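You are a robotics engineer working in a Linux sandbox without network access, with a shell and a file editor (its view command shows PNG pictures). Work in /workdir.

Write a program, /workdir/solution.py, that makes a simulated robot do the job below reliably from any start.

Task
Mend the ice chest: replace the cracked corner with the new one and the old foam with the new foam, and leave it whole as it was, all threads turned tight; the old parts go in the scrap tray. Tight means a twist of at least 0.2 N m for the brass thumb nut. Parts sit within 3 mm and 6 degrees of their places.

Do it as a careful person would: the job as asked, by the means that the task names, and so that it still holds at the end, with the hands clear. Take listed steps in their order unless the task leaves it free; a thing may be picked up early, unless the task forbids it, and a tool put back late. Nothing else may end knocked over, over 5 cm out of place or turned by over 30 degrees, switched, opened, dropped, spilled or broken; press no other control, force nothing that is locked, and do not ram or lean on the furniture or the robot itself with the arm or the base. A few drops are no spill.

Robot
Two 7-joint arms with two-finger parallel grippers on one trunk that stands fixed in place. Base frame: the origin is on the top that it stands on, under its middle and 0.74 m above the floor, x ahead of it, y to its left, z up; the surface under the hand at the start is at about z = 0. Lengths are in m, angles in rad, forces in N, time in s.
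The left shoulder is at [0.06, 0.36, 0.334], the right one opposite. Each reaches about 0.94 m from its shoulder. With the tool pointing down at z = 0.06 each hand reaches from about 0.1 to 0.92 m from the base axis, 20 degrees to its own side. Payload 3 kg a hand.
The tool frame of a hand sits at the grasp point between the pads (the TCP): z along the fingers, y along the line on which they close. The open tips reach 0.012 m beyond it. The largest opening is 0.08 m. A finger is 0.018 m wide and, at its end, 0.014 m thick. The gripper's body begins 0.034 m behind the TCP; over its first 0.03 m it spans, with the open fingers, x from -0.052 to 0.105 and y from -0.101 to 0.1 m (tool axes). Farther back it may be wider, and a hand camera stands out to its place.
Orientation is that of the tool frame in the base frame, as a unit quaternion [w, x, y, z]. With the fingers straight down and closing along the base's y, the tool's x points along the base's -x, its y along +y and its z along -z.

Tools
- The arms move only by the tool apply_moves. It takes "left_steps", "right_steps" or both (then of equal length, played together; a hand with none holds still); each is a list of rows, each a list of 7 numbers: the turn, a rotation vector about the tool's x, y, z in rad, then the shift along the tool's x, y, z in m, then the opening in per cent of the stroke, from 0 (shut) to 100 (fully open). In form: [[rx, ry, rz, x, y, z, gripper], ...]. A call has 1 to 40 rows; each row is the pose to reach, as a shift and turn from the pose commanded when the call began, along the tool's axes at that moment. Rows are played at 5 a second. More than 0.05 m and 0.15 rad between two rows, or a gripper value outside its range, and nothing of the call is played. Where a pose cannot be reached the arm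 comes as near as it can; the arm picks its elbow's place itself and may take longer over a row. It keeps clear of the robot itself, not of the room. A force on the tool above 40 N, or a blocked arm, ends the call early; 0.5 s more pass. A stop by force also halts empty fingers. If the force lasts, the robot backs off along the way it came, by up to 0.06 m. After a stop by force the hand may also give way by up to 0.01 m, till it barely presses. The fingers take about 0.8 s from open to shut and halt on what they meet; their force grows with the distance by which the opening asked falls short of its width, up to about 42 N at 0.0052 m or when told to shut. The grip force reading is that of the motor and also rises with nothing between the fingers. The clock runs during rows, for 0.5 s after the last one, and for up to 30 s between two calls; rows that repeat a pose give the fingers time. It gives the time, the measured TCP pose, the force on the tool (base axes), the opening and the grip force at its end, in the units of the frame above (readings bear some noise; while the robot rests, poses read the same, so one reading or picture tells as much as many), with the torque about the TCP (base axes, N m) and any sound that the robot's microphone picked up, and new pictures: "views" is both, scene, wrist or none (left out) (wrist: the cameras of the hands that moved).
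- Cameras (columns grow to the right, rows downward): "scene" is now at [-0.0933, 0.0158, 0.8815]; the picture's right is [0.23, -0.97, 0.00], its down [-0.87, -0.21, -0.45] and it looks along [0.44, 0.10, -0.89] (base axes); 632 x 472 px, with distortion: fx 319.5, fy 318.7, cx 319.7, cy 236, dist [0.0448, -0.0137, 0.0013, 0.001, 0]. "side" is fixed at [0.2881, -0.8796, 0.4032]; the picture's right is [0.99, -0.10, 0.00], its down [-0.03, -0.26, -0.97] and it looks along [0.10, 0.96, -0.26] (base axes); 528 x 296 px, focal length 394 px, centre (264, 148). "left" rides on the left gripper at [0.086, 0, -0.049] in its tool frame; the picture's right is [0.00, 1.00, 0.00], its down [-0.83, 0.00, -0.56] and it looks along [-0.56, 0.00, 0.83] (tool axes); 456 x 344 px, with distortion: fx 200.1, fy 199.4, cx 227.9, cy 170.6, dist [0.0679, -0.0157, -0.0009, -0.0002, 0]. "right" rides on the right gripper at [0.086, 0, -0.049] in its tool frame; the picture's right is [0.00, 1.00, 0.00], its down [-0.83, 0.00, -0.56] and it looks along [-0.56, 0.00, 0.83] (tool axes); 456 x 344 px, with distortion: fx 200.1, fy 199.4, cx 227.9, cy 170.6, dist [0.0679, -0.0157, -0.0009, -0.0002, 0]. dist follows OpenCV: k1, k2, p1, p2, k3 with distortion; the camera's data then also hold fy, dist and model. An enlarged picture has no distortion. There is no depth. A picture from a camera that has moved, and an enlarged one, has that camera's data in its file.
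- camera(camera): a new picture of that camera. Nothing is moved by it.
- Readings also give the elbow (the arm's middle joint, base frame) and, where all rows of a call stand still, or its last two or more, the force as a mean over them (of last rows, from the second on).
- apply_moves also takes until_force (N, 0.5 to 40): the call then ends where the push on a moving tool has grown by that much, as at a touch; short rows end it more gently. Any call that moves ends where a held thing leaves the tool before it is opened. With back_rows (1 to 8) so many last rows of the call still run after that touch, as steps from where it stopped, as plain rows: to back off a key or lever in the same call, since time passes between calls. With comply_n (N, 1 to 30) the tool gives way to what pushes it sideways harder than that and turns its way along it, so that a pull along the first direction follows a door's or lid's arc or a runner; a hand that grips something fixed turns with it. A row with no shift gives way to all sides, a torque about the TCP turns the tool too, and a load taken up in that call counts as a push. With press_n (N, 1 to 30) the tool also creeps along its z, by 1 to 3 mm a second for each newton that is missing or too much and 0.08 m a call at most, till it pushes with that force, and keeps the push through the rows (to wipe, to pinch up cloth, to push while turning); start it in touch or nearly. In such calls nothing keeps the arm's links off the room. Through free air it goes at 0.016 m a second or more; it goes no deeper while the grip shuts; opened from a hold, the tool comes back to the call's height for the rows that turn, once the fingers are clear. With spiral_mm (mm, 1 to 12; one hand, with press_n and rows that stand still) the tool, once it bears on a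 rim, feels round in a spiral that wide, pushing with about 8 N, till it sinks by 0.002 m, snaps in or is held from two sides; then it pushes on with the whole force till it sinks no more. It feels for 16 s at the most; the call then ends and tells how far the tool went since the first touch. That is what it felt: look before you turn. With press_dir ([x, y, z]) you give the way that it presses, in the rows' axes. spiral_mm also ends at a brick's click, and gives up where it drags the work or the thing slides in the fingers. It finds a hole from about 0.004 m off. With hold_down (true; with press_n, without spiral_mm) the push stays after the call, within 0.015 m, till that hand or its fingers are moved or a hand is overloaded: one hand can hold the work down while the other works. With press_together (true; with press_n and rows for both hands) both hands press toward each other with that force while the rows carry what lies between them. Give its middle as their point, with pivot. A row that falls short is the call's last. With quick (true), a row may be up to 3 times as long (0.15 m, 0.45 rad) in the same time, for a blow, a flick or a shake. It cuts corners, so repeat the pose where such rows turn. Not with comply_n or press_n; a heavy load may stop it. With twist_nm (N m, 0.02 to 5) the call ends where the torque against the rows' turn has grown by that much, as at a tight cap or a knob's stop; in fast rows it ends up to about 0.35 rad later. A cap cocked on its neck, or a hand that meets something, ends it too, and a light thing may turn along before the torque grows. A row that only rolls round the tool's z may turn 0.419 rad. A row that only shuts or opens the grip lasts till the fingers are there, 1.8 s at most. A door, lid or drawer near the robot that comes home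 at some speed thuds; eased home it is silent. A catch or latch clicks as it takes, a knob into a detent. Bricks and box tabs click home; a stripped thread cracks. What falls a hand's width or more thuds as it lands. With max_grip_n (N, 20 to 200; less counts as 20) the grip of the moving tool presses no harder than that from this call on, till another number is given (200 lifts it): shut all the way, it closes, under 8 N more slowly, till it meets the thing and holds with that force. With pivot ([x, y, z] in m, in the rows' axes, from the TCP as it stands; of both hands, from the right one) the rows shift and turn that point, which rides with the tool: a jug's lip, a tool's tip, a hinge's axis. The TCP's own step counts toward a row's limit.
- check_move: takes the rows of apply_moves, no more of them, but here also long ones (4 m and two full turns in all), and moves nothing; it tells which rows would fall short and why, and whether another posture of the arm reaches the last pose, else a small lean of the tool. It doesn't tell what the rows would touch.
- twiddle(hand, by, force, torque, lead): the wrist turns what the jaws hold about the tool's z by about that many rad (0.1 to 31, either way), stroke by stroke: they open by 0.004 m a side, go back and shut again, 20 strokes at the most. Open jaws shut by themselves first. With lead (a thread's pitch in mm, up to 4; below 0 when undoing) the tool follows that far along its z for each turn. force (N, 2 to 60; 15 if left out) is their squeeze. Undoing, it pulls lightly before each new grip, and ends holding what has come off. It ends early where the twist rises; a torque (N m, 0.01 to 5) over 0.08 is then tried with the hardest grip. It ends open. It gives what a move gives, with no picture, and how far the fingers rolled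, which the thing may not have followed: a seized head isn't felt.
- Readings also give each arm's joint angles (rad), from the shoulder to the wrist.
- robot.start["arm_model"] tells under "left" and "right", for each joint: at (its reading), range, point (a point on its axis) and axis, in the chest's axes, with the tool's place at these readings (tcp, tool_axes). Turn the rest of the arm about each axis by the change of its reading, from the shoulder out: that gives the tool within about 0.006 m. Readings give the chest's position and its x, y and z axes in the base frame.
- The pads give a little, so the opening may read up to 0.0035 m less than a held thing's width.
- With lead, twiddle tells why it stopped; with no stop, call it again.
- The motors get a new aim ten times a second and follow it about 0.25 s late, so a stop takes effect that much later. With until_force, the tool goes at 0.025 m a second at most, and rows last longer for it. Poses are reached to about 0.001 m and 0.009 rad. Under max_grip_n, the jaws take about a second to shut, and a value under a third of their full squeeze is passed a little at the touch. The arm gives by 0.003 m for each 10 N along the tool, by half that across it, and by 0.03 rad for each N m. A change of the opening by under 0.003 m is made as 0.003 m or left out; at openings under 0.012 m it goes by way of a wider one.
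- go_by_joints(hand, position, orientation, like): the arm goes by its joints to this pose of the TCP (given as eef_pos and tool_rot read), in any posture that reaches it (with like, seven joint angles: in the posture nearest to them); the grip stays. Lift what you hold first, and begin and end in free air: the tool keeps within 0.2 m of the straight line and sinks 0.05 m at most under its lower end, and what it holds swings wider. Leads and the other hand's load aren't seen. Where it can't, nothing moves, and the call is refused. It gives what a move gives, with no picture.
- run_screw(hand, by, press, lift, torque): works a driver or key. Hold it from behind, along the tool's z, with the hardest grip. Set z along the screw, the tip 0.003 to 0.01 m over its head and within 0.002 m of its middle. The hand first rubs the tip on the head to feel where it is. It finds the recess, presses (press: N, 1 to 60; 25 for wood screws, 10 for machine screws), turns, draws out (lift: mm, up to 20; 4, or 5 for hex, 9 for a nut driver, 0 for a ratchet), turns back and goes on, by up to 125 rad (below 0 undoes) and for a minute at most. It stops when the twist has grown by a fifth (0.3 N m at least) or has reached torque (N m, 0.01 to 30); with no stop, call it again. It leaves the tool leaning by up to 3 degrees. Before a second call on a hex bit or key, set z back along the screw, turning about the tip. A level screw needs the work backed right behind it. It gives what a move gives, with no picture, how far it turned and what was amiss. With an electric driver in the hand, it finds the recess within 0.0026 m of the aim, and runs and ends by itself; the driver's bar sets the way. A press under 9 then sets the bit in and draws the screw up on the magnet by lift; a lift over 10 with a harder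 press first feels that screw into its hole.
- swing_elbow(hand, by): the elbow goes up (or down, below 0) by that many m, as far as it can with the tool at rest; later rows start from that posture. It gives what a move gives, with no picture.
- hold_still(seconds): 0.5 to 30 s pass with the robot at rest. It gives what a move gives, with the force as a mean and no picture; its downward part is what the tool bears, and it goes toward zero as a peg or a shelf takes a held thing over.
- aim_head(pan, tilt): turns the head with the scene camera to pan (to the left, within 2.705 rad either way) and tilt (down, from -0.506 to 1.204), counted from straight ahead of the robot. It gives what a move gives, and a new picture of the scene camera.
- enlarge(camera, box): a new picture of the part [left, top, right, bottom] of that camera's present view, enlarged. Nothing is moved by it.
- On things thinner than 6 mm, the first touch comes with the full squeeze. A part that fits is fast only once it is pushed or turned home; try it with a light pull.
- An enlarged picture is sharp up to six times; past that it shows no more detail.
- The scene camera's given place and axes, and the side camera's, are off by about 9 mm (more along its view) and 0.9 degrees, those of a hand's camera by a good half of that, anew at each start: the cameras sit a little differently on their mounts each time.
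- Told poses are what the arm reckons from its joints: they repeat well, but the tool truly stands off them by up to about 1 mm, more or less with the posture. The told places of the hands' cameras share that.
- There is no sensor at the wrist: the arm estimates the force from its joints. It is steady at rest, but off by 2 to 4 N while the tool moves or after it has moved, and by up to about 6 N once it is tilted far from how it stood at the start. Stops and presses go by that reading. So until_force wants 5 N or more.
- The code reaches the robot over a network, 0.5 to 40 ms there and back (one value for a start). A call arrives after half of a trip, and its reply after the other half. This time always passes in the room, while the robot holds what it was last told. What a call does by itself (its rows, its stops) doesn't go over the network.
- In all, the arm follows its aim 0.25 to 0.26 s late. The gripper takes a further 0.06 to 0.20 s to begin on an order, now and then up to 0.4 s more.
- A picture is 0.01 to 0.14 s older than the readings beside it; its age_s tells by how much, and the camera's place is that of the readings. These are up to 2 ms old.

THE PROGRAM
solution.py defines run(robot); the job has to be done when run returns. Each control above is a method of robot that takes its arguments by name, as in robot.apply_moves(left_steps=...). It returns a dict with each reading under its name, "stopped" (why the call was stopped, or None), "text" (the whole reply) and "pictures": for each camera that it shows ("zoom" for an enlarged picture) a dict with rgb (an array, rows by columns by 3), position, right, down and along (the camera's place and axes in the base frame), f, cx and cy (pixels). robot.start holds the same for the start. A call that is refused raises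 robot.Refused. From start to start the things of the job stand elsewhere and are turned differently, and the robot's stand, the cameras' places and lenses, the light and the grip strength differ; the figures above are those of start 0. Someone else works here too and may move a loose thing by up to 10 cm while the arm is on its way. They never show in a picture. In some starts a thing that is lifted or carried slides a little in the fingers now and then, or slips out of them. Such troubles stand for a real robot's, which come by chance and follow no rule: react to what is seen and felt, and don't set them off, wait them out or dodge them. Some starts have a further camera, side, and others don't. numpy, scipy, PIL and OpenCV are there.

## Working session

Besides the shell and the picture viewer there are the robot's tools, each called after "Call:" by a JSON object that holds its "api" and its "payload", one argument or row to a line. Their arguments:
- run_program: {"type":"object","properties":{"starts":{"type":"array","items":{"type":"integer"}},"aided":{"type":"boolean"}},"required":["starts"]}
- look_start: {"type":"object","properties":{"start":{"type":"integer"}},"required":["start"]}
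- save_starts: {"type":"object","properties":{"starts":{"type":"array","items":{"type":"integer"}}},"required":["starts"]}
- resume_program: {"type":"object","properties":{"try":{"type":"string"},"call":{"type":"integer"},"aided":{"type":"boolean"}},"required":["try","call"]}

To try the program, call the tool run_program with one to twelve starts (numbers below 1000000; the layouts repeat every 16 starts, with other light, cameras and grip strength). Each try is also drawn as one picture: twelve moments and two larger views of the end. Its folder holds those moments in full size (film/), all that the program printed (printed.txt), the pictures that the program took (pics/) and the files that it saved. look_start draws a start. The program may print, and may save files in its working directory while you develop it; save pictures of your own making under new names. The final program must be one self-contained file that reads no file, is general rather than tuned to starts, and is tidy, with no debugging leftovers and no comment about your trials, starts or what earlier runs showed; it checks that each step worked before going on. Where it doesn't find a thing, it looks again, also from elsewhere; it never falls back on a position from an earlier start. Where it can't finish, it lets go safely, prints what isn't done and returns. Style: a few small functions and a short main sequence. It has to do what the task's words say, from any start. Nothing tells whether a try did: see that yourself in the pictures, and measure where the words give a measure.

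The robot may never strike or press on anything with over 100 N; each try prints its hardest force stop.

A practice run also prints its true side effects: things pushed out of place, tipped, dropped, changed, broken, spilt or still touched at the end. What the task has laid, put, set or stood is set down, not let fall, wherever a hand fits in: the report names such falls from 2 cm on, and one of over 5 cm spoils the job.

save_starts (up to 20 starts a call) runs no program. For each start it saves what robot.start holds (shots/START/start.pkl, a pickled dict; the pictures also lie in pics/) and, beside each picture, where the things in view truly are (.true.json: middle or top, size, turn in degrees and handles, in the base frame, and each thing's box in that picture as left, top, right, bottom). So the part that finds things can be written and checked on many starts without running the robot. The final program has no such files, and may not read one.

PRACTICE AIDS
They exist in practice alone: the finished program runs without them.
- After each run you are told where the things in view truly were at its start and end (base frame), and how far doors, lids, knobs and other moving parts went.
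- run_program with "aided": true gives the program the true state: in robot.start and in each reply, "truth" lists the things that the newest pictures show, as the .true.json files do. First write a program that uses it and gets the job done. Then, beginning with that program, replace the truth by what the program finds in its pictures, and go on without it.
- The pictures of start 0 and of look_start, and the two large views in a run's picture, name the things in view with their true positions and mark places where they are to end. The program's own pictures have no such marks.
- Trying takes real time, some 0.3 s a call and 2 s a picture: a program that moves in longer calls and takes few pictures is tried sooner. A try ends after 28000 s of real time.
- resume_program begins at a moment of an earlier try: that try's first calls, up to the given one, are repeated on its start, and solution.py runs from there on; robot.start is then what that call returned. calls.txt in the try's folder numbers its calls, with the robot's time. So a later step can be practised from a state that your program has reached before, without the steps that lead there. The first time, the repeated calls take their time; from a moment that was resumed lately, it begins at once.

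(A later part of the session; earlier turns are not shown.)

```bash
cd /workdir; cat src/e_job.py
```

```text
# ---------------------------------------------------------------- things

class Thing:
    """Something on the bench: how it looks, the credit from which a match counts, its grips (tool poses in its
    frame) and its pose as last seen."""

    slacks = [FLAT, SEEMING]

    def __init__(self, name, shape, colour, sure, grips=()):
        self.name, self.shape, self.colour, self.sure, self.grips = name, shape, colour, sure, np.array(grips)
        self.rests, self.perches, self.pose = [np.eye(4)], [], None

    @property
    def middle(self):
        return carry(self.pose, self.shape.middle)

    def opening(self, grip):
        """How far the jaws open to go round the thing at a grip."""
        x, y, z = carry(inv(grip), self.shape.edges[:, :3]).T
        return min(2 * abs(y[(abs(x) < 0.014) & (z < 0.014)]).max(initial=0) + 0.013, 0.08)

    def tidied(self, pose):
        return pose


class Part(Thing):
    """A thing that is carried. Its perches are the poses in the chest's frame at which the chest catches it, its
    downs the directions on which it may lie, and its slabs the (frame, thickness, x values, z values) of pairs of
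    opposite faces that lie square to the frame's y. Set down leaning by no more than rights, it ends upright."""

    slacks = [FLAT, ASKEW]

    def __init__(self, name, shape, colour, grips, perches, downs, slabs, rights):
        super().__init__(name, shape, colour, 0.66, grips)
        self.perches, self.slabs, self.rights = perches, slabs, rights
        self.rests = [shape.resting(lying(*down)) for down in [(0, 0, -1)] + downs]
        self.soft, self.reversible = shape is FOAM, shape in (BAR, FOAM)
        self.fallen = False  # it got to where it lies by a fall
        self.top = UP  # where its top is thought to point

    def tilt(self, pose):
        """How far the part is from upright at that pose."""
        return np.minimum(lean(pose), np.pi - lean(pose)) if self.reversible else lean(pose)

    def tidied(self, pose):
        """The pose, turned over if the part looks the same both ways up and its top would point the wrong way."""
        upended = self.shape is not CORNER and pose[:3, 2] @ self.top < -0.2
        return pose @ shift(z=self.shape.size[2]) @ turn(x=np.pi) if upended else pose

    def square_grips(self):
        """Grips with the pads flat on any two opposite faces."""
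        grips = [(frame @ shift(x, 0, z) @ half @ turn(y=angle) @ shift(z=-0.008), thickness)
                 for frame, thickness, xs, zs in self.slabs for x, z in itertools.product(xs, zs)
                 for half in turns(2) for angle in np.arange(24) * np.pi / 12]
        return [grip for grip, thickness in grips
                if lean(self.pose @ grip @ DOWN) < 1.1 and self.opening(grip) < thickness + 0.016]

    def loose_grips(self, depths):
        """Grips from any side, so far below the part's top, that do not sit square on it."""
        top, (x, y, _) = carry(self.pose, self.shape.pieces[0])[:, 2].max(), carry(self.pose, self.shape.heart)
        bites = [inv(self.pose) @ shift(x, y, top - depth) @ yaw @ shift(x=aside) @ turn(y=tilt) @ DOWN
                 for yaw in turns(24) for depth in depths for tilt in (-0.6, -0.3, 0, 0.4, 0.8)
                 for aside in (0, np.sign(tilt or -1) * np.median(self.shape.size) / 3)]
        return [bite @ shift(z=-0.006) for bite in bites if self.shape.gap(bite[None, :3, 3]) < 0]


def all_round(height, radii):
    """Grips on both pairs of a part's sides, from every direction round the line on which the pads close."""
    return [quarter @ shift(radii[0] * np.sin(a), 0, height + (radii[1] + 0.012 * abs(np.sin(a))) * np.cos(a))
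            @ turn(y=a) @ DOWN for quarter in turns(4) for a in np.arange(24) * np.pi / 12]


def level_slab(height):
    """The frame of a slab whose faces look up and down."""
    return shift(z=height) @ turn(x=np.pi / 2)


def make_chest():
    grips = [shift(0.1095 * x, 0.064 * y, 0.173) @ quarter @ DOWN
             for x, y in ((1, 1), (-1, 1), (-1, -1)) for quarter in turns(4)]
    return Thing('ice chest', CHEST, (190, 180, 165), 0.6, grips)


def make_nut():
    grips = [twelfth @ shift(z=0.0145) @ DOWN for twelfth in turns(12)]
    perches = [seat @ shift(z=z) for seat in NUT_SEATS for z in (THREAD, 0)]
    slabs = [(yaw, 0.024, [0], (0.004, 0.008)) for yaw in turns(24)[:12]] + [(level_slab(0.006), 0.012, [0], [0])]
    return Part('thumb nut', NUT, [(150, 110, 40), (225, 205, 110)], grips, perches, [(1, 0, 0)], slabs, 0.8)


def make_bar():
    grips = [half @ shift(x, 0, 0.0135) @ DOWN for half in turns(2) for x in (-0.028, 0.028)]
    along = np.linspace(-0.048, 0.048, 7)
    slabs = [(np.eye(4), 0.0156, along, (0.003, 0.006)), (level_slab(0.0045), 0.009, along, (-0.004, 0.004))]
    return Part('clamp bar', BAR, (170, 160, 150), grips, [BAR_SEAT], [(0, 1, 0)], slabs, 0.97)


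def make_foam(name, colour):
    slabs = [(quarter, 0.04, (-0.007, 0.007), (0.01, 0.028, 0.046)) for quarter in turns(4)[:2]]
    slabs.append((level_slab(0.028), 0.056, (-0.01, 0.01), (-0.01, 0.01)))
    return Part(name, FOAM, colour, all_round(0.028, (0.013, 0.0235)), [FOAM_SEAT], [(1, 0, 0)], slabs, 0.4)


def make_corner(name, colour):
    downs = [(-0.27, 0.27, -0.92), (0, -1, 0), (1, 0, 0), (-0.9, -0.43, 0), (0.43, 0.9, 0), (0, 0, 1)]
    slabs = [(quarter, 0.049, (-0.017, -0.006, 0.005), (0.007, 0.018)) for quarter in turns(4)[:2]]
    slabs += [(quarter @ shift(y=-0.0225), 0.004, (-0.012, 0, 0.012), [-0.018]) for quarter in turns(4)[:2]]
    slabs.append((turn(z=0.75 * np.pi) @ level_slab(0.0015), 0.003, [0.051], (-0.004, 0.004)))
    part = Part(name, CORNER, colour, all_round(0.0125, (0.017, 0.0065)), [CORNER_SEAT], downs, slabs, 0.4)
    part.rests.append(shift(z=0.013) @ part.rests[0])  # on a post of the stand
    return part


class Place:
    """Where a part is to go: its seats in the frame of a base, the offsets by which it gets to one of them,
    how near it has to end, along the base's axes and in angle, and what speaks against each seat."""

    def __init__(self, base, seats, entry=((0, 0, 0.025),), slop=0.0025, angle=0.07, drawbacks=0):
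        self.base, self.seats, self.entry = base, np.array(seats), entry
        self.slop, self.angle, self.drawbacks = np.array(slop), angle, drawbacks

    @property
    def frame(self):
        return np.eye(4) if self.base is None else self.base.pose

    def holds(self, part):
        pose = inv(self.frame) @ part.pose
        return any((abs(carry(pose, part.shape.middle) - carry(seat, part.shape.middle)) < self.slop).all()
                   and near(pose, seat, 1, self.angle) for seat in self.seats)


# ---------------------------------------------------------------- finding

BENCH_TOP = np.array([(x, y, 0) for x in (0.0, 0.62) for y in (-0.5, 0.55)])


def chest_seen(shape, rough, view, radius):
    """The pose, near the rough one, that the chest seems to have in a view whose camera may be off; or None."""
    rests = [turn(z=heading(rough) + yaw) for yaw in (-0.06, 0, 0.06)]
    poses = [fit(shape, pose, [view], SEEMING, 0.01) for pose in search(shape, rests, view, rough[:3, 3], radius)[:2]]
    return likeliest(((support(shape, pose, view)[0], pose) for pose in poses), 0.62)[1]


def hand_eye(shape, rough, views, seen):
    """Corrects the camera in views that each show the chest at a pose of their own, till they agree. Gives the
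    pose on which they agree, or None."""
    misses = np.concatenate([((rough - pose) @ BAR_SEAT)[:3, 3] for pose in seen])
    levers = np.vstack([np.hstack([view.pose[:3, :3], -np.eye(3)[:, :2]]) for view in views])
    offsets = np.linalg.lstsq(levers, misses, rcond=0.05)[0]
    pose = shift(*offsets[3:]) @ rough
    for view in views:
        view.pose = view.pose @ shift(*offsets[:3])
    for reach in (0.008, 0.003):
        pose = fit(shape, pose, views, FLAT, reach, mount=[0.005] * 3 + [0.01] * 3)
    return pose if min(support(shape, pose, view)[0] for view in views) > 0.6 else None


class Scene:
    """The robot's hands and head, and what it knows of the bench."""

    def __init__(self, robot):
        self.left, self.right, self.head = Hand(robot, 'left'), Hand(robot, 'right'), Head(robot)
        self.hand = self.right  # the one at work
        self.chest = make_chest()
        self.tray, self.stand = Thing('scrap tray', TRAY, (122, 52, 43), 0.5), Thing('stand', STAND, (52, 52, 48), 0.5)
        self.nuts, self.bar = [make_nut(), make_nut()], make_bar()
        self.old_corner = make_corner('cracked corner', (165, 145, 100))
        self.new_corner = make_corner('new corner', (205, 195, 180))
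        self.old_foam, self.new_foam = make_foam('old foam', (110, 80, 45)), make_foam('new foam', (220, 190, 105))
        self.parts = [*self.nuts, self.bar, self.old_corner, self.old_foam, self.new_foam, self.new_corner]
        self.chest.pose = np.eye(4)
        for part, seat in zip(self.parts, [*NUT_SEATS, BAR_SEAT, CORNER_SEAT, FOAM_SEAT]):
            part.pose = seat
        self.body = [(TRUNK, np.eye(4))] + [(ARM_FOOT, shift(*hand.shoulder)) for hand in (self.left, self.right)]
        self.backdrop = []

    def riders(self):
        """The parts that lie on the chest or sit in it."""
        return [part for part in self.parts if part.pose is not None and part.pose[2, 3] > 0.1]

    def threaded(self, part):
        """Whether the part is a nut that sits upright on a stud."""
        return (part in self.nuts and lean(part.pose) < 1
                and any(near(part.pose, self.chest.pose @ perch, 0.006) for perch in part.perches))

    def others(self, thing):
        """The (shape, pose) pairs of all things whose place is known, but for this one."""
        own = [thing] + self.riders() * (thing is self.chest)
        return [(other.shape, other.pose) for other in [self.chest, self.tray, self.stand, *self.parts]
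                if other not in own and other.pose is not None] + [(BODY, self.chest.pose)] * (thing is not self.chest)

    def solids(self, thing):
        """The same, and all else that stands on the bench."""
        return self.others(thing) + self.body + self.backdrop

    def level(self, point, margin=0.0):
        """The height of the surface on which a part would lie under that point."""
        for shape, pose, height in ((BODY, self.chest.pose, DECK), (TRAY, self.tray.pose, 0.004)):
            if pose is not None and shape.gap(carry(inv(pose), [[point[0], point[1], 0.002]]))[0] < margin:
                return height
        return 0.0

    def model(self, thing):
        """The shape to look for; that of the chest includes its riders."""
        if thing is not self.chest:
            return thing.shape
        return joined([(CHEST, np.eye(4))] + [(part.shape, inv(thing.pose) @ part.pose) for part in self.riders()])

    def note(self, thing, pose):
        """Takes down the thing's pose, if there is one, and tells whether there is."""
        if pose is not None:
            for part in self.riders() * (thing is self.chest):
                part.pose = pose @ inv(thing.pose) @ part.pose
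            thing.pose = pose
        return pose is not None

    def vacant(self, thing, pose, view):
        """Whether the thing can be at that pose: neither in another solid, nor where the view shows its twin."""
        heart, solids = carry(pose, thing.shape.heart), self.solids(thing) + [(BENCH, np.eye(4))]
        twins = [view.flatten(carry(where, shape.heart), heart[2]) for shape, where in solids if shape is thing.shape]
        limits = {thing.shape: 0.009, **dict.fromkeys((CHEST, BODY, BENCH, ARM_FOOT, LEAFLET), -0.004)}
        return (all(shape.gap(carry(inv(where), [heart])) > limits[shape] for shape, where in solids if shape in limits)
                and all(np.linalg.norm(twin - heart) > thing.shape.size.min() / 3 for twin in twins))

    def grounded(self, thing, pose, view):
        """The pose of a match, made to agree with the surface on which the thing lies."""
        if not isinstance(thing, Part):
            return view.levelled(pose, self.model(thing).middle)
        lowest = thing.shape.corners[carry(pose, thing.shape.corners)[:, 2].argmin()]
        level = self.level(carry(pose, lowest))
        return thing.tidied(view.raised(pose, lowest, level) if level - carry(pose, lowest)[2] < 0.012 else pose)

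    def match(self, thing, guesses, views):
        """The credit and the pose of the best match near one of the guesses. One that had to leave the guess's
        level or lean counts only if more of its outline is borne out."""
        shape, best = self.model(thing), (0.0, None)
        for guess in guesses:
            poses = [fit(shape, guess, views, slack, max(0.006, shape.size.max() / 25)) for slack in thing.slacks]
            lengths = [sum(support(shape, pose, view)[1] for view in views) for pose in poses]
            for rank, pose in enumerate(poses[:1 + np.argmax(lengths)]):
                merit = np.mean([credit(shape, pose, view, thing.colour) for view in views]) - 0.07 * rank
                if merit > best[0] and self.vacant(thing, pose, views[0]):
                    best = merit, self.grounded(thing, pose, views[0])
        return best

    def view_of(self, thing, camera, middle, margin):
        return camera.look(around(middle, thing.shape.size.max() / 2 + margin), self.others(thing))

    def confirm(self, thing, camera, pose):
        """Looks whether the thing is at about that pose."""
        merit, pose = self.match(thing, [pose], [self.view_of(thing, camera, carry(pose, thing.shape.middle), 0.012)])
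        return merit > thing.sure and self.note(thing, pose)

    def leads(self, thing, camera, hint):
        """Places where the thing's colour shows and nothing else is known to be, each on its surface."""
        region, top = BENCH_TOP if hint is None else around(hint, 0.25), 0.8 * thing.shape.corners[:, 2].max()
        wide = camera.look(region, [(shape, pose) for shape, pose in self.solids(thing) if shape is not STAND])
        rays = blobs(wide, thing.colour, np.median(thing.shape.size) / wide.grain(region.mean(0)))
        for ray, level in itertools.product(rays, (DECK, 0) if isinstance(thing, Part) else [0]):
            x, y, z = wide.flatten(ray, level + top)
            on_bench = (abs((x, y) - BENCH_TOP.mean(0)[:2]) < np.ptp(BENCH_TOP, axis=0)[:2] / 2 + 0.05).all()
            if on_bench and self.level((x, y), 0.015) >= level and wide.shows(np.array([[x, y, z]]))[0]:
                yield np.array([x, y, level])

    def follow(self, thing, views, place, radius, coarse=False):
        """The best match for the thing within the radius of a place: as it lies at rest, or (coarse) anyhow."""
        rests = [thing.shape.resting(lying(*down)) for down in directions(80)] if coarse else thing.rests
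        rests = [shift(z=place[2]) @ yaw @ rest for rest in rests for yaw in turns(24 if coarse else 48)]
        guesses = [pose for view in views for pose in search(self.model(thing), rests, view, place, radius, coarse)[:2]]
< truncated lines 270-489 >
...nv(pose), points)) - berths.get(shape, 0) for shape, pose in solids]
    return np.min(gaps, axis=0).clip(None, 0.1)


def open_spots(scene, part):
    """Some spots on the bench, picked by chance so that a second go differs, and what speaks for each: room round it,
    and that both hands reach it."""
    spots = np.column_stack([CHANCE.uniform((0.13, -0.28), (0.54, 0.45), (600, 2)), np.zeros(600)])
    room = room_at(spots, scene.solids(part))
    shared = np.all([np.hypot(*(spots[:, :2] - hand.shoulder).T) < 0.76 for hand in (scene.left, scene.right)], axis=0)
    roomy = room > min(0.055, room.max() - 0.01)
    return [(spots[k], 25 * room[k] + 3 * shared[k]) for kind in (shared, ~shared)
            for k in np.flatnonzero(roomy & kind)[:7]]


def relays(scene, part):
    """Places on the bench at which to grip a part anew: where it ends upright, else on its side, else at least no
    further from upright than it is. It is set down leaning if need be, and settles by itself."""
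    angles = np.radians([*range(-165, 181, 15), -22, 22, -55, 55])
    tips = [turn(*axis * angle) for axis in np.eye(3)[:2] for angle in angles] + [lying(*-part.pose[2, :3])]
    tips = [tip for tip in tips if part.tilt(tip) < part.tilt(part.pose) + 0.1]
    for least, most in ((-1, part.rights), (part.rights, 1.9), (1.9, 4)):
        rests = [part.shape.resting(tip) for tip in tips if least < part.tilt(tip) <= most]
        seats, drawbacks = [], []
        for spot, merit in open_spots(scene, part):
            for yaw, rest in itertools.product(turn(z=CHANCE.uniform(0, 1)) @ turns(6), rests):
                seat, tilt = shift(*spot) @ yaw @ rest, part.tilt(rest)
                promise = abs(tilt - np.pi / 2) < 0.1 and can_right(scene, part, seat)
                for height in (0, 0.017) if part.shape in (BAR, NUT) else [0]:
                    seats.append(shift(z=height) @ seat)
                    drawbacks.append(3 * tilt - 4 * promise - merit + 200 * height)
        if seats:
            yield Place(None, seats, slop=0.02, drawbacks=np.array(drawbacks))


def way_to(scene, part, places):
    """The first of the places that the part can get to, with the hand, grip and seat for it; or None. Any grip will
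    do for a part that lies loose and a place that is roomy."""
    for place in places:
        choices = [lambda: part.grips]
        if place.slop.min() >= 0.01 and not scene.threaded(part):
            choices += [part.square_grips, lambda: part.loose_grips((0.011, 0.02)), lambda: part.loose_grips([0.003])]
        for grips in choices:
            way = plan(scene, (scene.right, scene.left), part, grips(), place)
            if way:
                return place, *way
    return None


def way_aside(scene, part):
    """The shift of the chest that leaves the most room round a part on the bench and round the chest's broken
    corner; none if it is not in the way."""
    solids = scene.solids(scene.chest)

    def room(offset):
        pose = shift(*offset) @ scene.chest.pose
        gap = BODY.gap(carry(inv(pose), [part.middle * (1, 1, 0) + (0, 0, 0.07)]))[0]
        return min(gap, 0.15) + room_at([(pose @ CORNER_SEAT)[:3, 3]], scene.body)[0] / 2 - 0.3 * np.linalg.norm(offset)

    def free(offset):
        poses = [shift(*offset * share) @ scene.chest.pose for share in (0.33, 0.67, 1)]
        return (0.1 < poses[-1][0, 3] < 0.55 and abs(poses[-1][1, 3]) < 0.42
                and not any(BODY.meets(shape, inv(pose) @ where, 0.001) for pose in poses for shape, where in solids))

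    offsets = [carry(yaw, (length, 0, 0)) for length in (0.03, 0.06, 0.09, 0.12) for yaw in turns(16)]
    return max([np.zeros(3), *filter(free, offsets)], key=room) * (part not in scene.riders())


def low_way(scene, hand, part, goal):
    """Tool poses that take the held part to the goal, each no higher than it has to be."""
    solids = [(BENCH, shift(z=0.045))] + scene.backdrop + scene.others(part)
    poses, heights = [hand.pose] + hand.path([goal], 0.02, 0.11), []
    for pose in poses:
        lifts = (shift(z=lift) @ pose for lift in np.arange(0, 0.3, 0.01))
        heights.append(next((up for up in lifts if hand.clears(up, hand.width, solids, 0.012)), high(pose))[2, 3])
    return [shift(z=max(heights[max(k - 1, 0):k + 2]) - pose[2, 3]) @ pose for k, pose in enumerate(poses)] + [goal]


# ---------------------------------------------------------------- handling

def reach_round(scene, hand, part, grip):
    """Brings the open fingers round the part. Fails, with the part's pose up to date, if it lies otherwise."""
    planned, hand.opening = part.pose, part.opening(grip)
    hand.travel(standoff(planned @ grip))
    if part in scene.riders():
        scene.sight(scene.chest)
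    scene.sight(part)
    if not near(part.pose, planned, 0.015, 0.15) or not hand_fits(scene, hand, part, part.pose, grip):
        return False
    target = part.pose @ grip
    if hand.travel(target @ shift(z=-0.03)) and hand.go(target, step=0.005, until_force=TOUCH):
        return True
    hand.spurned.append(target)
    hand.go(hand.pose @ shift(z=-0.03))
    return False


def take(scene, hand, part, grip):
    """Grips the part, unscrews it if it is a nut on a stud, and tells whether it is held."""
    if not reach_round(scene, hand, part, grip):
        return False
    hand.jaws(0, 20 if part.soft else 200)
    if hand.holding and scene.threaded(part):
        any(hand.twiddle(by=-31, lead=-1) for _ in range(6))
    if hand.holding:
        part.pose, hand.load = None, [(part.shape, inv(grip))]
    else:
        hand.spurned.append(hand.pose)
        hand.let_go(part.opening(grip))
        scene.sight(part)
    return hand.holding


def grip_seen(hand, part, grip):
    """The grip as the hand's camera shows it, or the given one if the picture does not tell."""
    hand.load, size = [], part.shape.size
    view = hand.look(around(carry(hand.pose @ inv(grip), part.shape.middle), size.max() / 2 + 0.015), [])
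    squash = np.diag([1, hand.width / size[1] if part.soft else 1, 1, 1])
    guesses = (hand.pose @ shift(z=slide) @ turn(y=swing) @ squash @ inv(grip)
               for swing in (0, -0.25, 0.25) for slide in (0, 0.007, 0.014, 0.021))
    poses = (fit(part.shape, guess, [view], IN_HAND, 0.006, hand.pose[:3, :3]) for guess in guesses)
    pose = likeliest(((credit(part.shape, pose, view, part.colour), pose) for pose in poses), part.sure)[1]
    if pose is not None:
        grip = grip @ squash @ inv(grip) @ inv(pose) @ hand.pose
    hand.load = [(part.shape, inv(grip))]
    return grip


def lower(hand, place, seat, grip):
    """Takes the held part in to its seat, and tells whether it got there before it met anything."""
    for offset in (*place.entry, (0, 0, 0.005), (0, 0, -0.0005)):
        step = 0.005 if offset[2] > 0 else 0.0015
        if not hand.go(place.frame @ shift(*offset) @ seat @ grip, step=step, until_force=TOUCH):
            break
    return near(hand.pose, place.frame @ seat @ grip, place.slop.min())


def put(scene, hand, part, grip, place, seat):
    """Carries the held part to a seat of the place, or back if it does not go in, and lets go there.
    Notes where the part then lies, wherever that is."""
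    source, opening = hand.pose, part.opening(grip)
    for _ in range(4):
        goal = place.frame @ shift(*place.entry[0]) @ seat @ grip
        arrived = hand.go(*low_way(scene, hand, part, goal)) or hand.holding and hand.travel(goal)
        if not hand.holding:
            break
        grip = grip_seen(hand, part, grip)
        if arrived and (place.base is None or scene.sight(place.base)) and lower(hand, place, seat, grip):
            break
    else:
        hand.spurned.append(place.frame @ seat @ grip)
        hand.travel(shift(z=0.03) @ source)
        hand.go(source, step=0.005, until_force=TOUCH)
    part.fallen = not hand.holding
    part.top = UP if part.fallen or part.reversible else (hand.pose @ inv(grip))[:3, 2]
    if part.fallen:
        hand.load = []
        scene.find(part, hand.pose[:3, 3])
        if part not in scene.riders():
            scene.take_stock(part)
    else:
        part.pose = hand.pose @ inv(grip)
        hand.let_go(opening)
        scene.sight(part)


def slide_chest(scene, offset):
    """Drags the chest over the bench by one of its feet, and gives the shift by which it went."""
    chest, hand, start = scene.chest, scene.right, scene.chest.pose
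    place = Place(None, [shift(*offset) @ start])
    for _ in range(3 * (np.linalg.norm(offset) > 0.01)):
        way = plan(scene, [hand], chest, chest.grips, place)
        if way and reach_round(scene, hand, chest, grip := way[1]):
            hand.jaws(0)
            held = hand.pose
            hand.go(shift(*offset) @ held, step=0.005, until_force=25)
            scene.note(chest, shift(*(hand.pose - held)[:2, 3]) @ chest.pose)
            hand.let_go(chest.opening(grip))
            scene.sight(chest)
            break
    return (chest.pose - start)[:3, 3]


def move(scene, part, place):
    """Brings the part to the place, by way of the open bench if need be; one that fell there is set down anew.
    If the chest keeps the hands from the part or the place, it is slid aside and afterwards back."""
    scene.left.spurned, scene.right.spurned, aside, balked, idle = [], [], np.zeros(3), 0, 0
    for _ in range(30):
        if part.pose is None:
            scene.find(part)
        there = place.holds(part)
        way = None if there and not part.fallen else way_to(scene, part, [place])
        if there and not way:
            slide_chest(scene, -aside)
            return
        if not way and (idle := idle + (part.tilt(part.pose) < 0.6)) < 3:
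            way = way_to(scene, part, relays(scene, part))
        if way:
            stop, hand, grip, seat = way
            if not hand.calibrated:
                scene.calibrate(hand)
            if take(scene, hand, part, grip):
                put(scene, hand, part, grip, stop, seat)
        elif (balked := balked + 1) > 5:
            break
        else:
            scene.left.spurned, scene.right.spurned, idle = [], [], 0
            aside += slide_chest(scene, way_aside(scene, part))
            scene.find(part, part.middle)
    raise Trouble(f'the {part.name} does not get to its place')


def on_stud(scene, seat):
    """The place of a nut that rests on a stud's tip or is screwed on to it."""
    seats = [seat @ shift(z=THREAD) @ yaw for yaw in turns(12)]
    return Place(scene.chest, seats, [(0, 0, 0.02)], (0.004, 0.004, 0.009), 0.4)


def is_down(nut, seat):
    """Whether a nut on a stud is nearer to its seat than to the stud's tip."""
    return nut.pose[2, 3] < seat[2, 3] + THREAD / 2


def start_nut(scene, nut, seat):
    """Sets the nut on its stud, unless it is there. It takes the thread only one way up: if it slides down the stud,
    it is turned over."""
    place = on_stud(scene, seat)
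    for _ in range(6):
        if place.holds(nut):
            return
        move(scene, nut, place)
        if is_down(nut, seat):
            nut.top = -UP
            nut.pose = nut.tidied(nut.pose)
    raise Trouble(f'a {nut.name} does not take the thread')


def fasten(scene, nut, seat):
    """Sets the nut on its stud and turns it till it is tight on the bar; where the fingers slip first, a little
    less twist is asked for."""
    hand, place = scene.right, on_stud(scene, seat)
    for torque in (0.35, 0.35, 0.35, 0.33, 0.31, 0.29, 0.27, 0.25, 0.25, 0.25):
        start_nut(scene, nut, seat)
        way = plan(scene, [hand], nut, nut.grips, place)
        if way and reach_round(scene, hand, nut, grip := way[1]):
            stop = hand.twiddle(by=31, lead=1, torque=torque)
            nut.pose = shift(z=(hand.pose @ inv(grip) - nut.pose)[2, 3]) @ nut.pose
            hand.let_go(nut.opening(grip))
            scene.sight(scene.chest)
            scene.sight(nut)
            if 'torque asked' in stop and is_down(nut, seat):
                return
    raise Trouble(f'a {nut.name} does not get tight')


# ---------------------------------------------------------------- the job

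def on_deck(scene, part, spots):
    """A place on the chest's upturned bottom where a part waits."""
    seats = [shift(x, y, DECK) @ yaw for x, y in spots
             for yaw in (turns(12) if part in scene.nuts else turns(4)[1::2])]
    return Place(scene.chest, seats, slop=0.01, angle=0.4)


def in_tray(scene, part):
    """A place in either half of the scrap tray, where a part may lie anyhow."""
    seats = [shift(x, 0, 0.004) @ yaw @ rest for x in (-0.045, 0.045) for yaw in turns(8) for rest in part.rests[:7]]
    return Place(scene.tray, seats, [(0, 0, 0.12)], (0.051, 0.05, 0.02), np.pi, lean(np.array(seats)) / 2)


def in_chest(scene, seats, drop, offset):
    """A place that a part enters from above, and for the first of the way (drop) outside the chest's corner."""
    entry = [(offset, -offset, drop[0]), (offset, -offset, drop[1]), (0, 0, drop[1])]
    return Place(scene.chest, seats, entry)


def steps(scene):
    """The job: for each step its words, and the function and the arguments that do it."""
    nuts, bar = scene.nuts, scene.bar
    nut_spots = [(0.005, -0.03), (0.005, 0.03)]
    return [('take the first nut off', move, nuts[0], on_deck(scene, nuts[0], nut_spots)),
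            ('take the second nut off', move, nuts[1], on_deck(scene, nuts[1], nut_spots)),
            ('take the bar off', move, bar, on_deck(scene, bar, [(-0.045, 0)])),
            ('scrap the cracked corner', move, scene.old_corner, in_tray(scene, scene.old_corner)),
            ('scrap the old foam', move, scene.old_foam, in_tray(scene, scene.old_foam)),
            ('fit the new foam', move, scene.new_foam,
             in_chest(scene, [FOAM_SEAT @ quarter for quarter in turns(4)], (0.045, 0.013), 0.002)),
            ('fit the new corner', move, scene.new_corner, in_chest(scene, [CORNER_SEAT], (0.052, 0.023), 0.003)),
            ('put the bar back', move, bar, in_chest(scene, [BAR_SEAT @ half for half in turns(2)], (0.03, 0.02), 0)),
            ('tighten the first nut', fasten, nuts[0], NUT_SEATS[0]),
            ('tighten the second nut', fasten, nuts[1], NUT_SEATS[1])]


def withdraw(scene):
    """Sets down what the working hand may still hold, and takes it clear of the bench."""
    hand = scene.hand
    if hand.holding:
        hand.go(shift(z=0.013 - hand.pose[2, 3]) @ hand.pose, step=0.005, until_force=TOUCH)
        hand.let_go(hand.width + 0.025)
    scene.stow(hand)


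def run(robot):
    scene = Scene(robot)
    todo = steps(scene)
    try:
        scene.survey()
        while todo:
            _, action, part, where = todo[0]
            action(scene, part, where)
            todo.pop(0)
    except (Trouble, robot.Refused) as trouble:
        print(f'Stopped: {trouble}. Not done:', '; '.join(step[0] for step in todo))
    withdraw(scene)
```

```bash
cd /workdir; sed -n 262,495p src/e_job.py
```

```text
            if on_bench and self.level((x, y), 0.015) >= level and wide.shows(np.array([[x, y, z]]))[0]:
                yield np.array([x, y, level])

    def follow(self, thing, views, place, radius, coarse=False):
        """The best match for the thing within the radius of a place: as it lies at rest, or (coarse) anyhow."""
        rests = [thing.shape.resting(lying(*down)) for down in directions(80)] if coarse else thing.rests
        rests = [shift(z=place[2]) @ yaw @ rest for rest in rests for yaw in turns(24 if coarse else 48)]
        guesses = [pose for view in views for pose in search(self.model(thing), rests, view, place, radius, coarse)[:2]]
        return self.match(thing, guesses, views)

    def matches(self, thing, camera, hint):
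        """Matches for the thing in what a camera sees from where it is, the likelier ones first."""
        if hint is not None:
            yield self.follow(thing, [self.view_of(thing, camera, hint, 0.11)], hint, 0.11)
        radius, looks = 0.015 + thing.shape.size.max() / 4, []
        for place in itertools.islice(self.leads(thing, camera, hint), 8):
            looks.append(([self.view_of(thing, camera, place + (0, 0, thing.shape.size[2] / 2), radius)], place))
            yield self.follow(thing, *looks[-1], radius)
        yield from (self.follow(thing, *look, radius, coarse=True) for look in looks[:3] if isinstance(thing, Part))

    def spot(self, thing, camera, hint=None):
        """Searches for the thing with a camera, from where that is."""
        return self.note(thing, likeliest(self.matches(thing, camera, hint), thing.sure)[1])

    def peers(self, thing, place):
        """Takes the working hand's camera over a place, from one side after another, and gives the hand each time."""
        hand, points = self.bring_out(self.hand), around(place + (0, 0, 0.02), 0.02)
        poses = {roll: hand.over(place, 0.31, roll) @ shift(x=0.03) for roll in np.linspace(-2.4, 2.4, 9)}
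        merits = {roll: hand.would_see(pose, points, self.others(thing)) - abs(roll - hand.roll) / 100
                  for roll, pose in poses.items()}
        while merits and max(merits.values()) > 0.1:
            roll = max(merits, key=merits.get)
            del merits[roll]
            if hand.reaches(high(hand.pose), poses[roll]) and hand.travel(poses[roll]):
                yield hand
                merits = {other: merit + min(abs(other - roll), 2) / 6 for other, merit in merits.items()}

    def examine(self, part):
        """Looks at a part that was spotted from two more sides, and tells whether it is truly there."""
        rough, middle = part.pose, part.middle
        views = [self.view_of(part, hand, middle, 0.025) for hand in itertools.islice(self.peers(part, middle), 2)]
        if views:
            place = np.array([*middle[:2], DECK * (middle[2] > 0.12)])
            searches = (self.follow(part, views, place, 0.025, coarse) for coarse in (False, True))
            part.pose = likeliest(itertools.chain([self.match(part, [rough], views)], searches), 0.6)[1]
        return part.pose is not None

    def outlooks(self, thing, last):
        """Cameras and hints for a search: round the last place, then with the head, then all over the bench."""
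        places = [np.array([x, y, 0]) for x in (0.14, 0.33, 0.52) for y in (-0.3, -0.1, 0.1, 0.3, 0.48)]
        if last is not None:
            places.sort(key=lambda place: np.linalg.norm(place - last))
            if isinstance(thing, Part):
                yield self.hand, last
            yield from ((hand, last) for hand in itertools.islice(self.peers(thing, last), 2))
        self.stow(self.left, self.right)
        yield self.head, None
        yield from ((hand, place) for place in places for hand in itertools.islice(self.peers(thing, place), 1))

    def find(self, thing, last=None):
        """Searches for a thing; a part that was lost over the chest may have moved with it."""
        is_part = isinstance(thing, Part)
        if last is not None:
            last = np.array([last[0], last[1], self.level(last) * is_part])
        if is_part:
            thing.pose, before = None, self.chest.pose
            if last is not None and last[2] == DECK:
                self.sight(self.chest)
                last = carry(self.chest.pose @ inv(before), last)
        for camera, hint in self.outlooks(thing, last):
            if (any(self.confirm(thing, camera, self.chest.pose @ perch) for perch in thing.perches)
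                    or self.spot(thing, camera, hint) and (not is_part or self.examine(thing))):
                return
        raise Trouble(f'the {thing.name} cannot be found')

    def sight(self, thing):
        """Brings a thing's pose up to date, and tells whether the working hand saw it where it should be."""
        if self.confirm(thing, self.hand, thing.pose):
            return True
        self.find(thing, thing.middle)
        return False

    def take_stock(self, fallen):
        """Looks whether the things on the bench are still where they were before a part fell among them."""
        for thing in (self.tray, self.stand, self.new_foam, self.new_corner):
            if thing is not fallen and thing.pose is not None and thing not in self.riders():
                self.stow(self.left, self.right)
                if not self.confirm(thing, self.head, thing.pose):
                    self.bring_out(self.right)
                    with contextlib.suppress(Trouble):
                        self.find(thing, thing.middle)

    def calibrate(self, hand):
        """Finds how the hand's camera sits on its mount, and where the chest is, from views all round."""
        shape, views, seen = self.model(self.chest), [], []
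        for roll, ahead, aside, height in ((-1.8, 0, 0, 0.34), (-1.8, 0, 0.05, TRAVEL), (0, 0, -0.06, TRAVEL),
                                           (1.8, 0.04, 0, TRAVEL)):
            middle = (self.chest.pose @ BAR_SEAT)[:3, 3]
            pose = hand.over(carry(hand.over(middle, height, roll), (ahead, aside, 0)), height, roll)
            if hand.reaches(high(hand.pose), pose) and hand.travel(pose):
                view = hand.look(around(middle, 0.07 if views else 0.12), self.others(self.chest))
                found = chest_seen(shape, self.chest.pose, view, 0.04 if views else 0.11)
                if found is not None:
                    views.append(view), seen.append(found)
                    self.note(self.chest, view.levelled(found, shape.middle))
                elif not views:
                    return
        pose = hand_eye(shape, self.chest.pose, views, seen) if len(views) > 2 else None
        if self.note(self.chest, pose):
            hand.correction, hand.calibrated = inv(views[0].told) @ views[0].pose, True

    def stow(self, *hands):
        for hand in hands:
            if not hand.stowed:
                hand.swing(2.8 * hand.sign)

    def bring_out(self, hand):
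        """Makes this the working hand, with the other out of its way."""
        self.stow(self.left if hand is self.right else self.right)
        if hand.stowed:
            hand.go_home()
        self.hand = hand
        return hand

    def survey(self):
        """Finds everything with the head, then the chest exactly with the right hand."""
        loose = [self.tray, self.stand, self.new_foam, self.new_corner]
        for _ in range(3):
            self.find(self.chest)
            for thing in loose:
                self.spot(thing, self.head)
            rough = self.chest.pose
            self.calibrate(self.bring_out(self.right))
            if self.right.calibrated:
                break
        else:
            raise Trouble('the ice chest cannot be made out from near by')
        error, eye = shift(*(self.chest.pose - rough)[:3, 3]), camera_pose(self.head.lens)
        if not near(error, np.eye(4), 0.035):
            error = np.eye(4)
        self.head.correction = inv(eye) @ error @ eye
        for thing in loose:
            if thing.pose is not None:
                thing.pose = error @ thing.pose
        for thing in loose:
            if thing.pose is None and thing is not self.stand:
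                self.find(thing)
        self.backdrop = [(LEAFLET, shift(y=self.tray.pose[1, 3]))]


# ---------------------------------------------------------------- planning

CHANCE = np.random.default_rng(0)


def hand_fits(scene, hand, part, pose, grip):
    """Whether the hand has room round the part at that pose, on its way in, and to close on the part alone."""
    solids, opening = [(BENCH, np.eye(4))] + scene.solids(part), part.opening(grip)
    return (all(hand.clears(pose @ grip @ shift(z=back), opening, solids + [(part.shape, pose)]) for back in (0, -0.03))
            and hand.clears(pose @ grip, opening - 0.014, solids))


def seat_costs(scene, part, place):
    """What speaks against each of the place's seats: its own drawback, a long way, and parts that lie there."""
    goals = place.frame @ place.seats
    costs = place.drawbacks + np.linalg.norm((goals - part.pose)[:, :3, 3], axis=1)
    parts = [(shape, pose) for shape, pose in scene.others(part) if shape in (NUT, BAR, FOAM, CORNER)]
    if place.base is not None:
        costs += [20 * any(part.shape.meets(shape, inv(goal) @ pose, 0.008) for shape, pose in parts) for goal in goals]
    return costs


def ways(scene, hand, part, grips, place, spurned):
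    """The costs, grips and seats with which the hand has room to get the part to the place, the easiest first."""
    goals, extra = place.frame @ place.seats, seat_costs(scene, part, place)
    strains = hand.strain(part.pose @ np.reshape(grips, (-1, 4, 4)))
    options = [(grip, strain + 30 * part.opening(grip) + hand.strain(goals @ grip) + extra)
               for grip, strain in zip(grips, strains) if strain < np.inf]
    options.sort(key=lambda option: option[1].min())

    def fresh(pose):
        return not any(near(pose, other, 0.03, 0.4) for other in spurned)

    takes = list(itertools.islice(((grip, costs) for grip, costs in options if costs.min() < np.inf
                                   and fresh(part.pose @ grip) and hand_fits(scene, hand, part, part.pose, grip)), 40))
    costs = np.array([costs for _, costs in takes])
    for index in np.argsort(costs, axis=None)[:min(np.isfinite(costs).sum(), 4000)]:
        grip, k = takes[index // len(goals)][0], index % len(goals)
        if fresh(part.pose @ grip) and fresh(goals[k] @ grip) and hand_fits(scene, hand, part, goals[k], grip):
            yield costs.flat[index], grip, place.seats[k]


def reachable(hand, source, target=None):
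    """Whether the arm gets to the source, and on to the target, from where it is or else from its home."""
    route = [high(standoff(source)), standoff(source), source @ shift(z=-0.03), source]
    route += [] if target is None else [high(source), high(target), target]
    return hand.reaches(high(hand.pose), *route) or hand.go_home() and hand.reaches(*route)


def plan(scene, hands, part, grips, place):
    """The easiest of the hands, grips and seats that get the part to the place, or None."""
    options = []
    for hand in hands:
        spurned = list(hand.spurned)
        found = ways(scene, hand, part, grips, place, spurned)
        options += [(first[0] + 2 * (hand is not scene.right), hand, itertools.chain([first], found), spurned)
                    for first in itertools.islice(found, 1)]
    for _, hand, found, spurned in sorted(options, key=lambda option: option[0]):
        scene.bring_out(hand)
        for _, grip, seat in itertools.islice(found, 20):
            source, target = part.pose @ grip, place.frame @ seat @ grip
            if reachable(hand, source, target):
                return hand, grip, seat
            spurned.append(target if reachable(hand, source) else source)
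    return None


def can_right(scene, part, pose):
    """Whether a hand has room to grip the part at that pose while leaning toward its top, as it must to right it."""
    grips = part.grips[(lean(pose @ part.grips @ DOWN) < 0.6) & (part.tilt(part.grips @ DOWN) < np.pi / 2 - 0.42)]
    return any(hand.strain(pose @ grip) < np.inf and hand_fits(scene, hand, part, pose, grip)
               for hand in (scene.right, scene.left) for grip in grips)


def room_at(points, solids):
    """How much room the hands have to work at the points, up to as much as they need."""
    berths = {BODY: 0.05, TRUNK: 0.05, ARM_FOOT: 0.17}
    gaps = [shape.gap(carry(inv(pose), points)) - berths.get(shape, 0) for shape, pose in solids]
    return np.min(gaps, axis=0).clip(None, 0.1)


def open_spots(scene, part):
    """Some spots on the bench, picked by chance so that a second go differs, and what speaks for each: room round it,
    and that both hands reach it."""
```

```bash
cd /workdir; cat dev/sb_make.py; cat /tmp/ov.py; cat dev/mk.sh; cat dev/ed.py; cat dev/debug.py; ls -la /tmp/w/sb.pkl; nproc
```

```text
# collects views of search episodes with the true middle of the part
import sys,re,os,collections; sys.path.insert(0,'/tmp'); from ov import *
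SH={'thumb nut':'NUT','clamp bar':'BAR','old foam':'FOAM','new foam':'FOAM','cracked corner':'CORNER','new corner':'CORNER'}
pos,neg=[],[]
for run in sorted(glob.glob('/workdir/runs/01[568]_*')):
    L=open(f'{run}/log.txt').read().split('\n'); last={}; ep=None; eps=[]
    for l in L:
        m=re.match(r'\[\s*([\d.]+)\]\s+truth (.*?) (-?[\d.]+) (-?[\d.]+) (-?[\d.]+) (-?[\d.]+) (\d+)$',l)
        if m:
            name=m[2].replace('brass ',''); last[name]=(float(m[1]),np.array([float(m[k]) for k in (3,4,5)]),float(m[7]))
            if ep and ep['name']==name and name!='thumb nut': ep['truth']=last[name]
        m=re.match(r'\[\s*([\d.]+)\] DROP (.*) step',l)
        if m: ep=dict(name=m[2],t=float(m[1]),views=[],truth=last.get(m[2]) if last.get(m[2],(0,))[0]>float(m[1])-4 else None); eps.append(ep)
        m=re.match(r'\[\s*([\d.]+)\]\s+v(\d+) (\w+) cr',l)
        if m and ep and m[3]==SH[ep['name']] and int(m[2]) not in ep['views']: ep['views'].append(int(m[2]))
        if ep and ('take_stock' in l or 'put ->' in l or 'FAILED' in l):
            p=re.search(r'put -> None \(([^)]*)\)',l)
            if 'take_stock' in l: ep['views'].append(None); continue
            if p and ep['name']=='thumb nut': ep['truth']=(0,np.array([float(x) for x in p[1].split(',')])/1000+(0,0,0.006),0) if float(re.search(r' l(\S+)',l)[1])<20 else None
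            ep=None
    for ep in eps:
        if ep['truth'] is None: continue
        mid=ep['truth'][1]; vs=ep['views'][:ep['views'].index(None)] if None in ep['views'] else ep['views']; widest={}; nn=0
        for n in vs:
            v,d=getview(f'{run}/v{n:03d}.pkl'); rec=dict(id=f'{os.path.basename(run)}/v{n:03d}',name=ep['name'],mid=mid,tilt=ep['truth'][2],span=float(v.grain(mid)*v.rgb.shape[1]),head=v.eye[2]>0.7)
            seen=v.shows(around(mid,0.008)+(0,0,0.008)).mean(); inside=View.shows(type('V',(),dict(pixels=v.pixels,rgb=v.rgb,blockers=[]))(),around(mid,0.02)).any()
            key=tuple(v.eye.round(3))
            if seen>0.7 and (key not in widest or widest[key]['span']<rec['span']): widest[key]=rec
            if not inside and nn<3: neg.append(rec); nn+=1
        pos+=list(widest.values())[:3]
pickle.dump((pos,neg),open('/tmp/w/sb.pkl','wb'))
for R in (pos,neg): print(collections.Counter(r['name'] for r in R), np.histogram([r['span'] for r in R],[0,.1,.15,.2,.3,.5,9])[0])
import sys; sys.path.insert(0,'/workdir/dev')
from tools import *
from core import *
import core
def getview(f):
    d=load(f); v=View.__new__(View); v.rgb,v.f,v.centre,v.pose,v.told=d['rgb'],d['f'],d['centre'],d['pose'],d['told']
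    v.blockers=[(getattr(core,n),p) for n,p in d['blockers'] if n]
    v.shade=np.log(cv2.GaussianBlur(v.rgb.astype(np.float32),(0,0),0.8)+25); return v,d
if __name__=='__main__':
    ims=[]
    for f in sys.argv[2:]:
        v,d=getview(f'/workdir/runs/{f}.pkl'); sh=getattr(core,d['shape'],CHEST)
        ims.append(overlay(v,[(sh,d['fit'])],1.0 if len(sys.argv)>6 else 1.4,f))
    sheet(ims,int(sys.argv[1]))
#!/bin/bash
# mk.sh [extra dev files]: build solution.py with the debug wrapper;  mk.sh final: the clean file
cd /workdir
cat src/a_* src/b_* src/c_* src/d_* src/e_* > dev/core.py
if [ "$1" = final ]; then cp dev/core.py solution.py; else cat dev/core.py dev/debug.py "$@" > solution.py; fi
python -c "import ast;ast.parse(open('solution.py').read())"
A,B,C,D,E=[f'/workdir/src/{n}.py' for n in ('a_geometry','b_shapes','c_vision','d_hand','e_job')]
def sub(f, a, b):
    s=open(f).read(); assert s.count(a)==1, (f,a,s.count(a)); open(f,'w').write(s.replace(a,b))
def between(f,a,b,new):
    s=open(f).read(); i=s.index(a); j=s.index(b,i) if b else len(s); open(f,'w').write(s[:i]+new+s[j:])


# ================================================================ DEV ONLY
import pickle, time, traceback, os, base64, collections
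from PIL import Image
np.set_printoptions(precision=4, suppress=True, linewidth=200)
_log = None; _n = [0]; _t = [0.0]; _calls = [0]; _truth = {}; _step = [0]
def P(*a):
    global _log
    if _log is None: _log = open('log.txt', 'w')
    print(f'[{_t[0]:6.1f}]', *a, file=_log, flush=True)
def fmt(T):
    return 'None' if T is None else f"({T[0,3]*1000:.1f},{T[1,3]*1000:.1f},{T[2,3]*1000:.1f}) y{np.degrees(heading(T)):.1f} l{np.degrees(lean(T)):.1f}"
def _overlay(view, shape, pose, text):
    im = view.rgb.copy()
    for u, v in view.pixels(carry(pose, shape.outline(pose, view)[0])): cv2.circle(im, (int(round(u)), int(round(v))), 0, (255, 0, 0), -1)
    cv2.putText(im, text, (4, 14), 0, 0.45, (0, 255, 255), 1); return im
_names = {id(v): k for k, v in list(globals().items()) if isinstance(v, Shape)}
_credit = credit
def credit(shape, pose, view, colour):
    c = _credit(shape, pose, view, colour); share, length = support(shape, pose, view)
    if getattr(view, 'best', -1) < c - 0.005:
        if not hasattr(view, 'best'): _n[0] += 1; view.n = _n[0]
        view.best = c; name = _names.get(id(shape), 'WHOLE'); tint = 0
        if length:
            px = sample(view.shade, view.pixels(carry(pose, 0.85 * shape.outline(pose, view)[0] + 0.15 * shape.middle))[None])
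            tint = likeness(px, colour).mean()
        P(f'   v{view.n} {name} cr {c:.2f} sh {share:.2f} len {length:.3f} tint {tint:.2f} {fmt(pose)}')
        Image.fromarray(_overlay(view, shape, pose, f'v{view.n} {name} {c:.2f} t={_t[0]:.0f}')).save(f'v{view.n:03d}.jpg', quality=88)
        pickle.dump(dict(rgb=view.rgb, f=view.f, centre=view.centre, pose=view.pose, told=view.told, fit=pose, shape=name, colour=colour,
                         blockers=[(_names.get(id(s)), p) for s, p in view.blockers]), open(f'v{view.n:03d}.pkl', 'wb'))
    return c
def _trace(owner, name, before=None, after=None):
    f = getattr(owner, name) if owner else globals()[name]
    def g(*a, **k):
        if before: P(name, before(*a, **k))
        t0 = time.process_time(); r = f(*a, **k); dt = time.process_time() - t0
        if after: P(name, '->', after(r, *a, **k), f'cpu{dt:.0f}' * (dt > 4))
        return r
    if owner: setattr(owner, name, g)
    else: globals()[name] = g
def _things(s): return [s.chest, s.tray, s.stand, *s.parts]
def _dump(s):
    st = dict(step=_step[0], poses=[t.pose for t in _things(s)], furniture=s.backdrop[-1][1], hand=s.hand.side,
              head=(s.head.correction, {k: (v.shape if k == 'rgb' else v) for k, v in s.head.lens.items()}),
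              hands=[dict(shoulder=h.shoulder, opening=h.opening, mount=h.mount, correction=h.correction, calibrated=h.calibrated,
                          lens={k: (v.shape if k == 'rgb' else v) for k, v in h.lens.items()}) for h in (s.left, s.right)])
    pickle.dump(st, open(f'state{_calls[0]:04d}.pkl', 'wb')); return f'@{_calls[0]}'
def _inchest(s, p): return 'None' if p.pose is None else fmt(p.pose) + (' | chest: ' + fmt(inv(s.chest.pose) @ p.pose)) * int(p.pose[2, 3] > 0.1)
_trace(None, 'move', lambda s, p, *a: f'==== {p.name} from {_inchest(s, p)}')
_trace(None, 'fasten', None, lambda r, s, p, *a: f'==== {_inchest(s, p)}')
_trace(None, 'way_to', lambda s, p, pl: _dump(s))
_trace(None, 'plan', None, lambda r, s, hs, p, gs, pl: 'none' if r is None else f'{r[0].side}{" loose" * (gs is not p.grips)}{" RELAY" * (pl.base is None)} src {fmt(p.pose @ r[1] @ DOWN)} roll {r[0].polar(p.pose @ r[1])[3]:.1f} dst {fmt(pl.frame @ r[2] @ r[1] @ DOWN)} seat {fmt(r[2])}')
_trace(None, 'take', None, lambda r, s, h, p, g: f'{r} width {h.width} at {fmt(h.pose @ DOWN)}')
_trace(None, 'low_way', None, lambda r, s, h, p, g: f'{len(r)} poses, top {max(x[2, 3] for x in r):.3f}')
_trace(None, 'lower', None, lambda r, h, pl, seat, g: f'{r} off {(inv(pl.frame) @ h.pose @ inv(g) - seat)[:3, 3] * 1000}')
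_trace(None, 'put', None, lambda r, s, h, p, *a: f'{r} {_inchest(s, p)}')
_trace(None, 'grip_seen', None, lambda r, h, p, g: f'width {h.width} ' + ('UNSEEN' if r is g else f'slid {np.round((carry(inv(r), p.shape.middle) - carry(inv(g), p.shape.middle)) * 1000, 1)} turn {np.round(np.degrees(rotvec(inv(r) @ g)), 1)}'))
_trace(Scene, 'find', lambda s, t, last=None: f'!!!! {t.name} {last}')
_trace(Scene, 'spot', None, lambda r, s, t, c, *a: f'{r} {t.name} {getattr(c, "side", "head")} {fmt(t.pose)}')
_trace(Scene, 'examine', None, lambda r, s, p: f'{r} {p.name} {fmt(p.pose)}')
_trace(Scene, 'take_stock', lambda s, p: '', lambda r, s, p: 'done')
_trace(None, 'slide_chest', None, lambda r, s, o: f'asked {o * 1000} went {r * 1000}')
_reach_round = reach_round
def reach_round(s, h, p, g):
    planned, n = p.pose, len(h.spurned); r = _reach_round(s, h, p, g)
    if not r: P('reach_round failed:', 'blocked' if len(h.spurned) > n else 'moved' if not near(p.pose, planned, 0.015, 0.15) else 'no room', fmt(planned), '->', fmt(p.pose))
    return r
_trace(Scene, 'calibrate', None, lambda r, s, h: f'{h.side} {h.calibrated} {h.correction[:3,3] * 1000} {np.degrees(rotvec(h.correction))} chest {fmt(s.chest.pose)}')
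class _Spy:
    def __init__(self, robot): self._r = robot
    def __getattr__(self, name):
        f = getattr(self._r, name)
        if not callable(f) or name == 'Refused': return f
        def g(**k):
            _calls[0] += 1
            try: r = f(**k)
            except self._r.Refused as e: P(f'   #{_calls[0]} REFUSED', name, str(e)[:200]); raise
            _t[0] = r.get('t', _t[0]) or _t[0]
            side = k.get('hand') or ('left' if 'left_steps' in k else 'right')
            for x in r.get('truth') or []:
                key = (x['name'], *x.get('centre', ()), x.get('yaw'), x.get('tilt'))
                if key not in _truth: _truth[key] = 1; P('   truth', *key)
            odd = [l for l in r['text'].split('\n') if 'short' in l or 'sound' in l]
            if name == 'check_move':
                if 'fall short' in r['text']: P('   check', r['text'][:170])
            elif name == 'twiddle': P(f'   #{_calls[0]} twiddle {k["by"]}', r['stopped'], *[r.get(a) for a in ('fingers rolled', 'strokes')], *[r[f'{side}_{a}'] for a in ('eef_pos', 'torque', 'grip_width')], odd, {a: r[a] for a in r if not a.startswith(('left', 'right', 'chest', 'head')) and a not in ('text', 't', 'pictures', 'stopped', 'truth', 'fingers rolled', 'strokes')})
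            elif r.get('stopped') or odd:
                P(f'   #{_calls[0]}', name, 'STOP ' + r['stopped'] if r.get('stopped') else '', r.get(side + '_eef_pos'), r.get(side + '_wrist_force'), odd, 'elbow', r.get(side + '_elbow'), r.get(side + '_joint angles'))
            return r
        return g
_steps = steps
def steps(scene):
    def numbered(k, f):
        def g(*a):
            _step[0] = k; return f(*a)
        return g
    return [(w, numbered(k, f), *a) for k, (w, f, *a) in enumerate(_steps(scene))][_state()['step'] if 'STATE' in globals() else 0:]
def _state(): return pickle.loads(base64.b64decode(STATE))
def _resume(robot):
    st = _state(); _calls[0] = FIRST_CALL
    def hand_init(self, robot, side):
        self.robot, self.side, self.sign, self.load, self.spurned = robot, side, 1 if side == 'left' else -1, [], []
        self.__dict__.update(st['hands'][side == 'right']); self.read(reading); self.lens['rgb'] = np.zeros(self.lens['rgb'], np.uint8)
    def head_init(self, robot): self.robot = robot; self.correction, self.lens = st['head']; self.lens['rgb'] = np.zeros(self.lens['rgb'], np.uint8)
    def survey(s):
        for t, p in zip(_things(s), st['poses']): t.pose = p
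        s.backdrop = [(LEAFLET, shift(y=st['furniture'][1, 3]))]; s.hand = getattr(s, st['hand'])
    reading = robot.start if 'left_eef_pos' in robot.start else robot.hold_still(seconds=0.5)
    Hand.__init__, Head.__init__, Scene.survey = hand_init, head_init, survey
_run = run
def run(robot):
    robot = _Spy(robot)
    try:
        if 'STATE' in globals(): _resume(robot)
        (globals().get('dev_run') or _run)(robot)
    except Exception: P(traceback.format_exc()); print(traceback.format_exc()[-400:])
    P('END')
-rw-r--r-- 1 agent agent 66175 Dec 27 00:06 /tmp/w/sb.pkl
2
```

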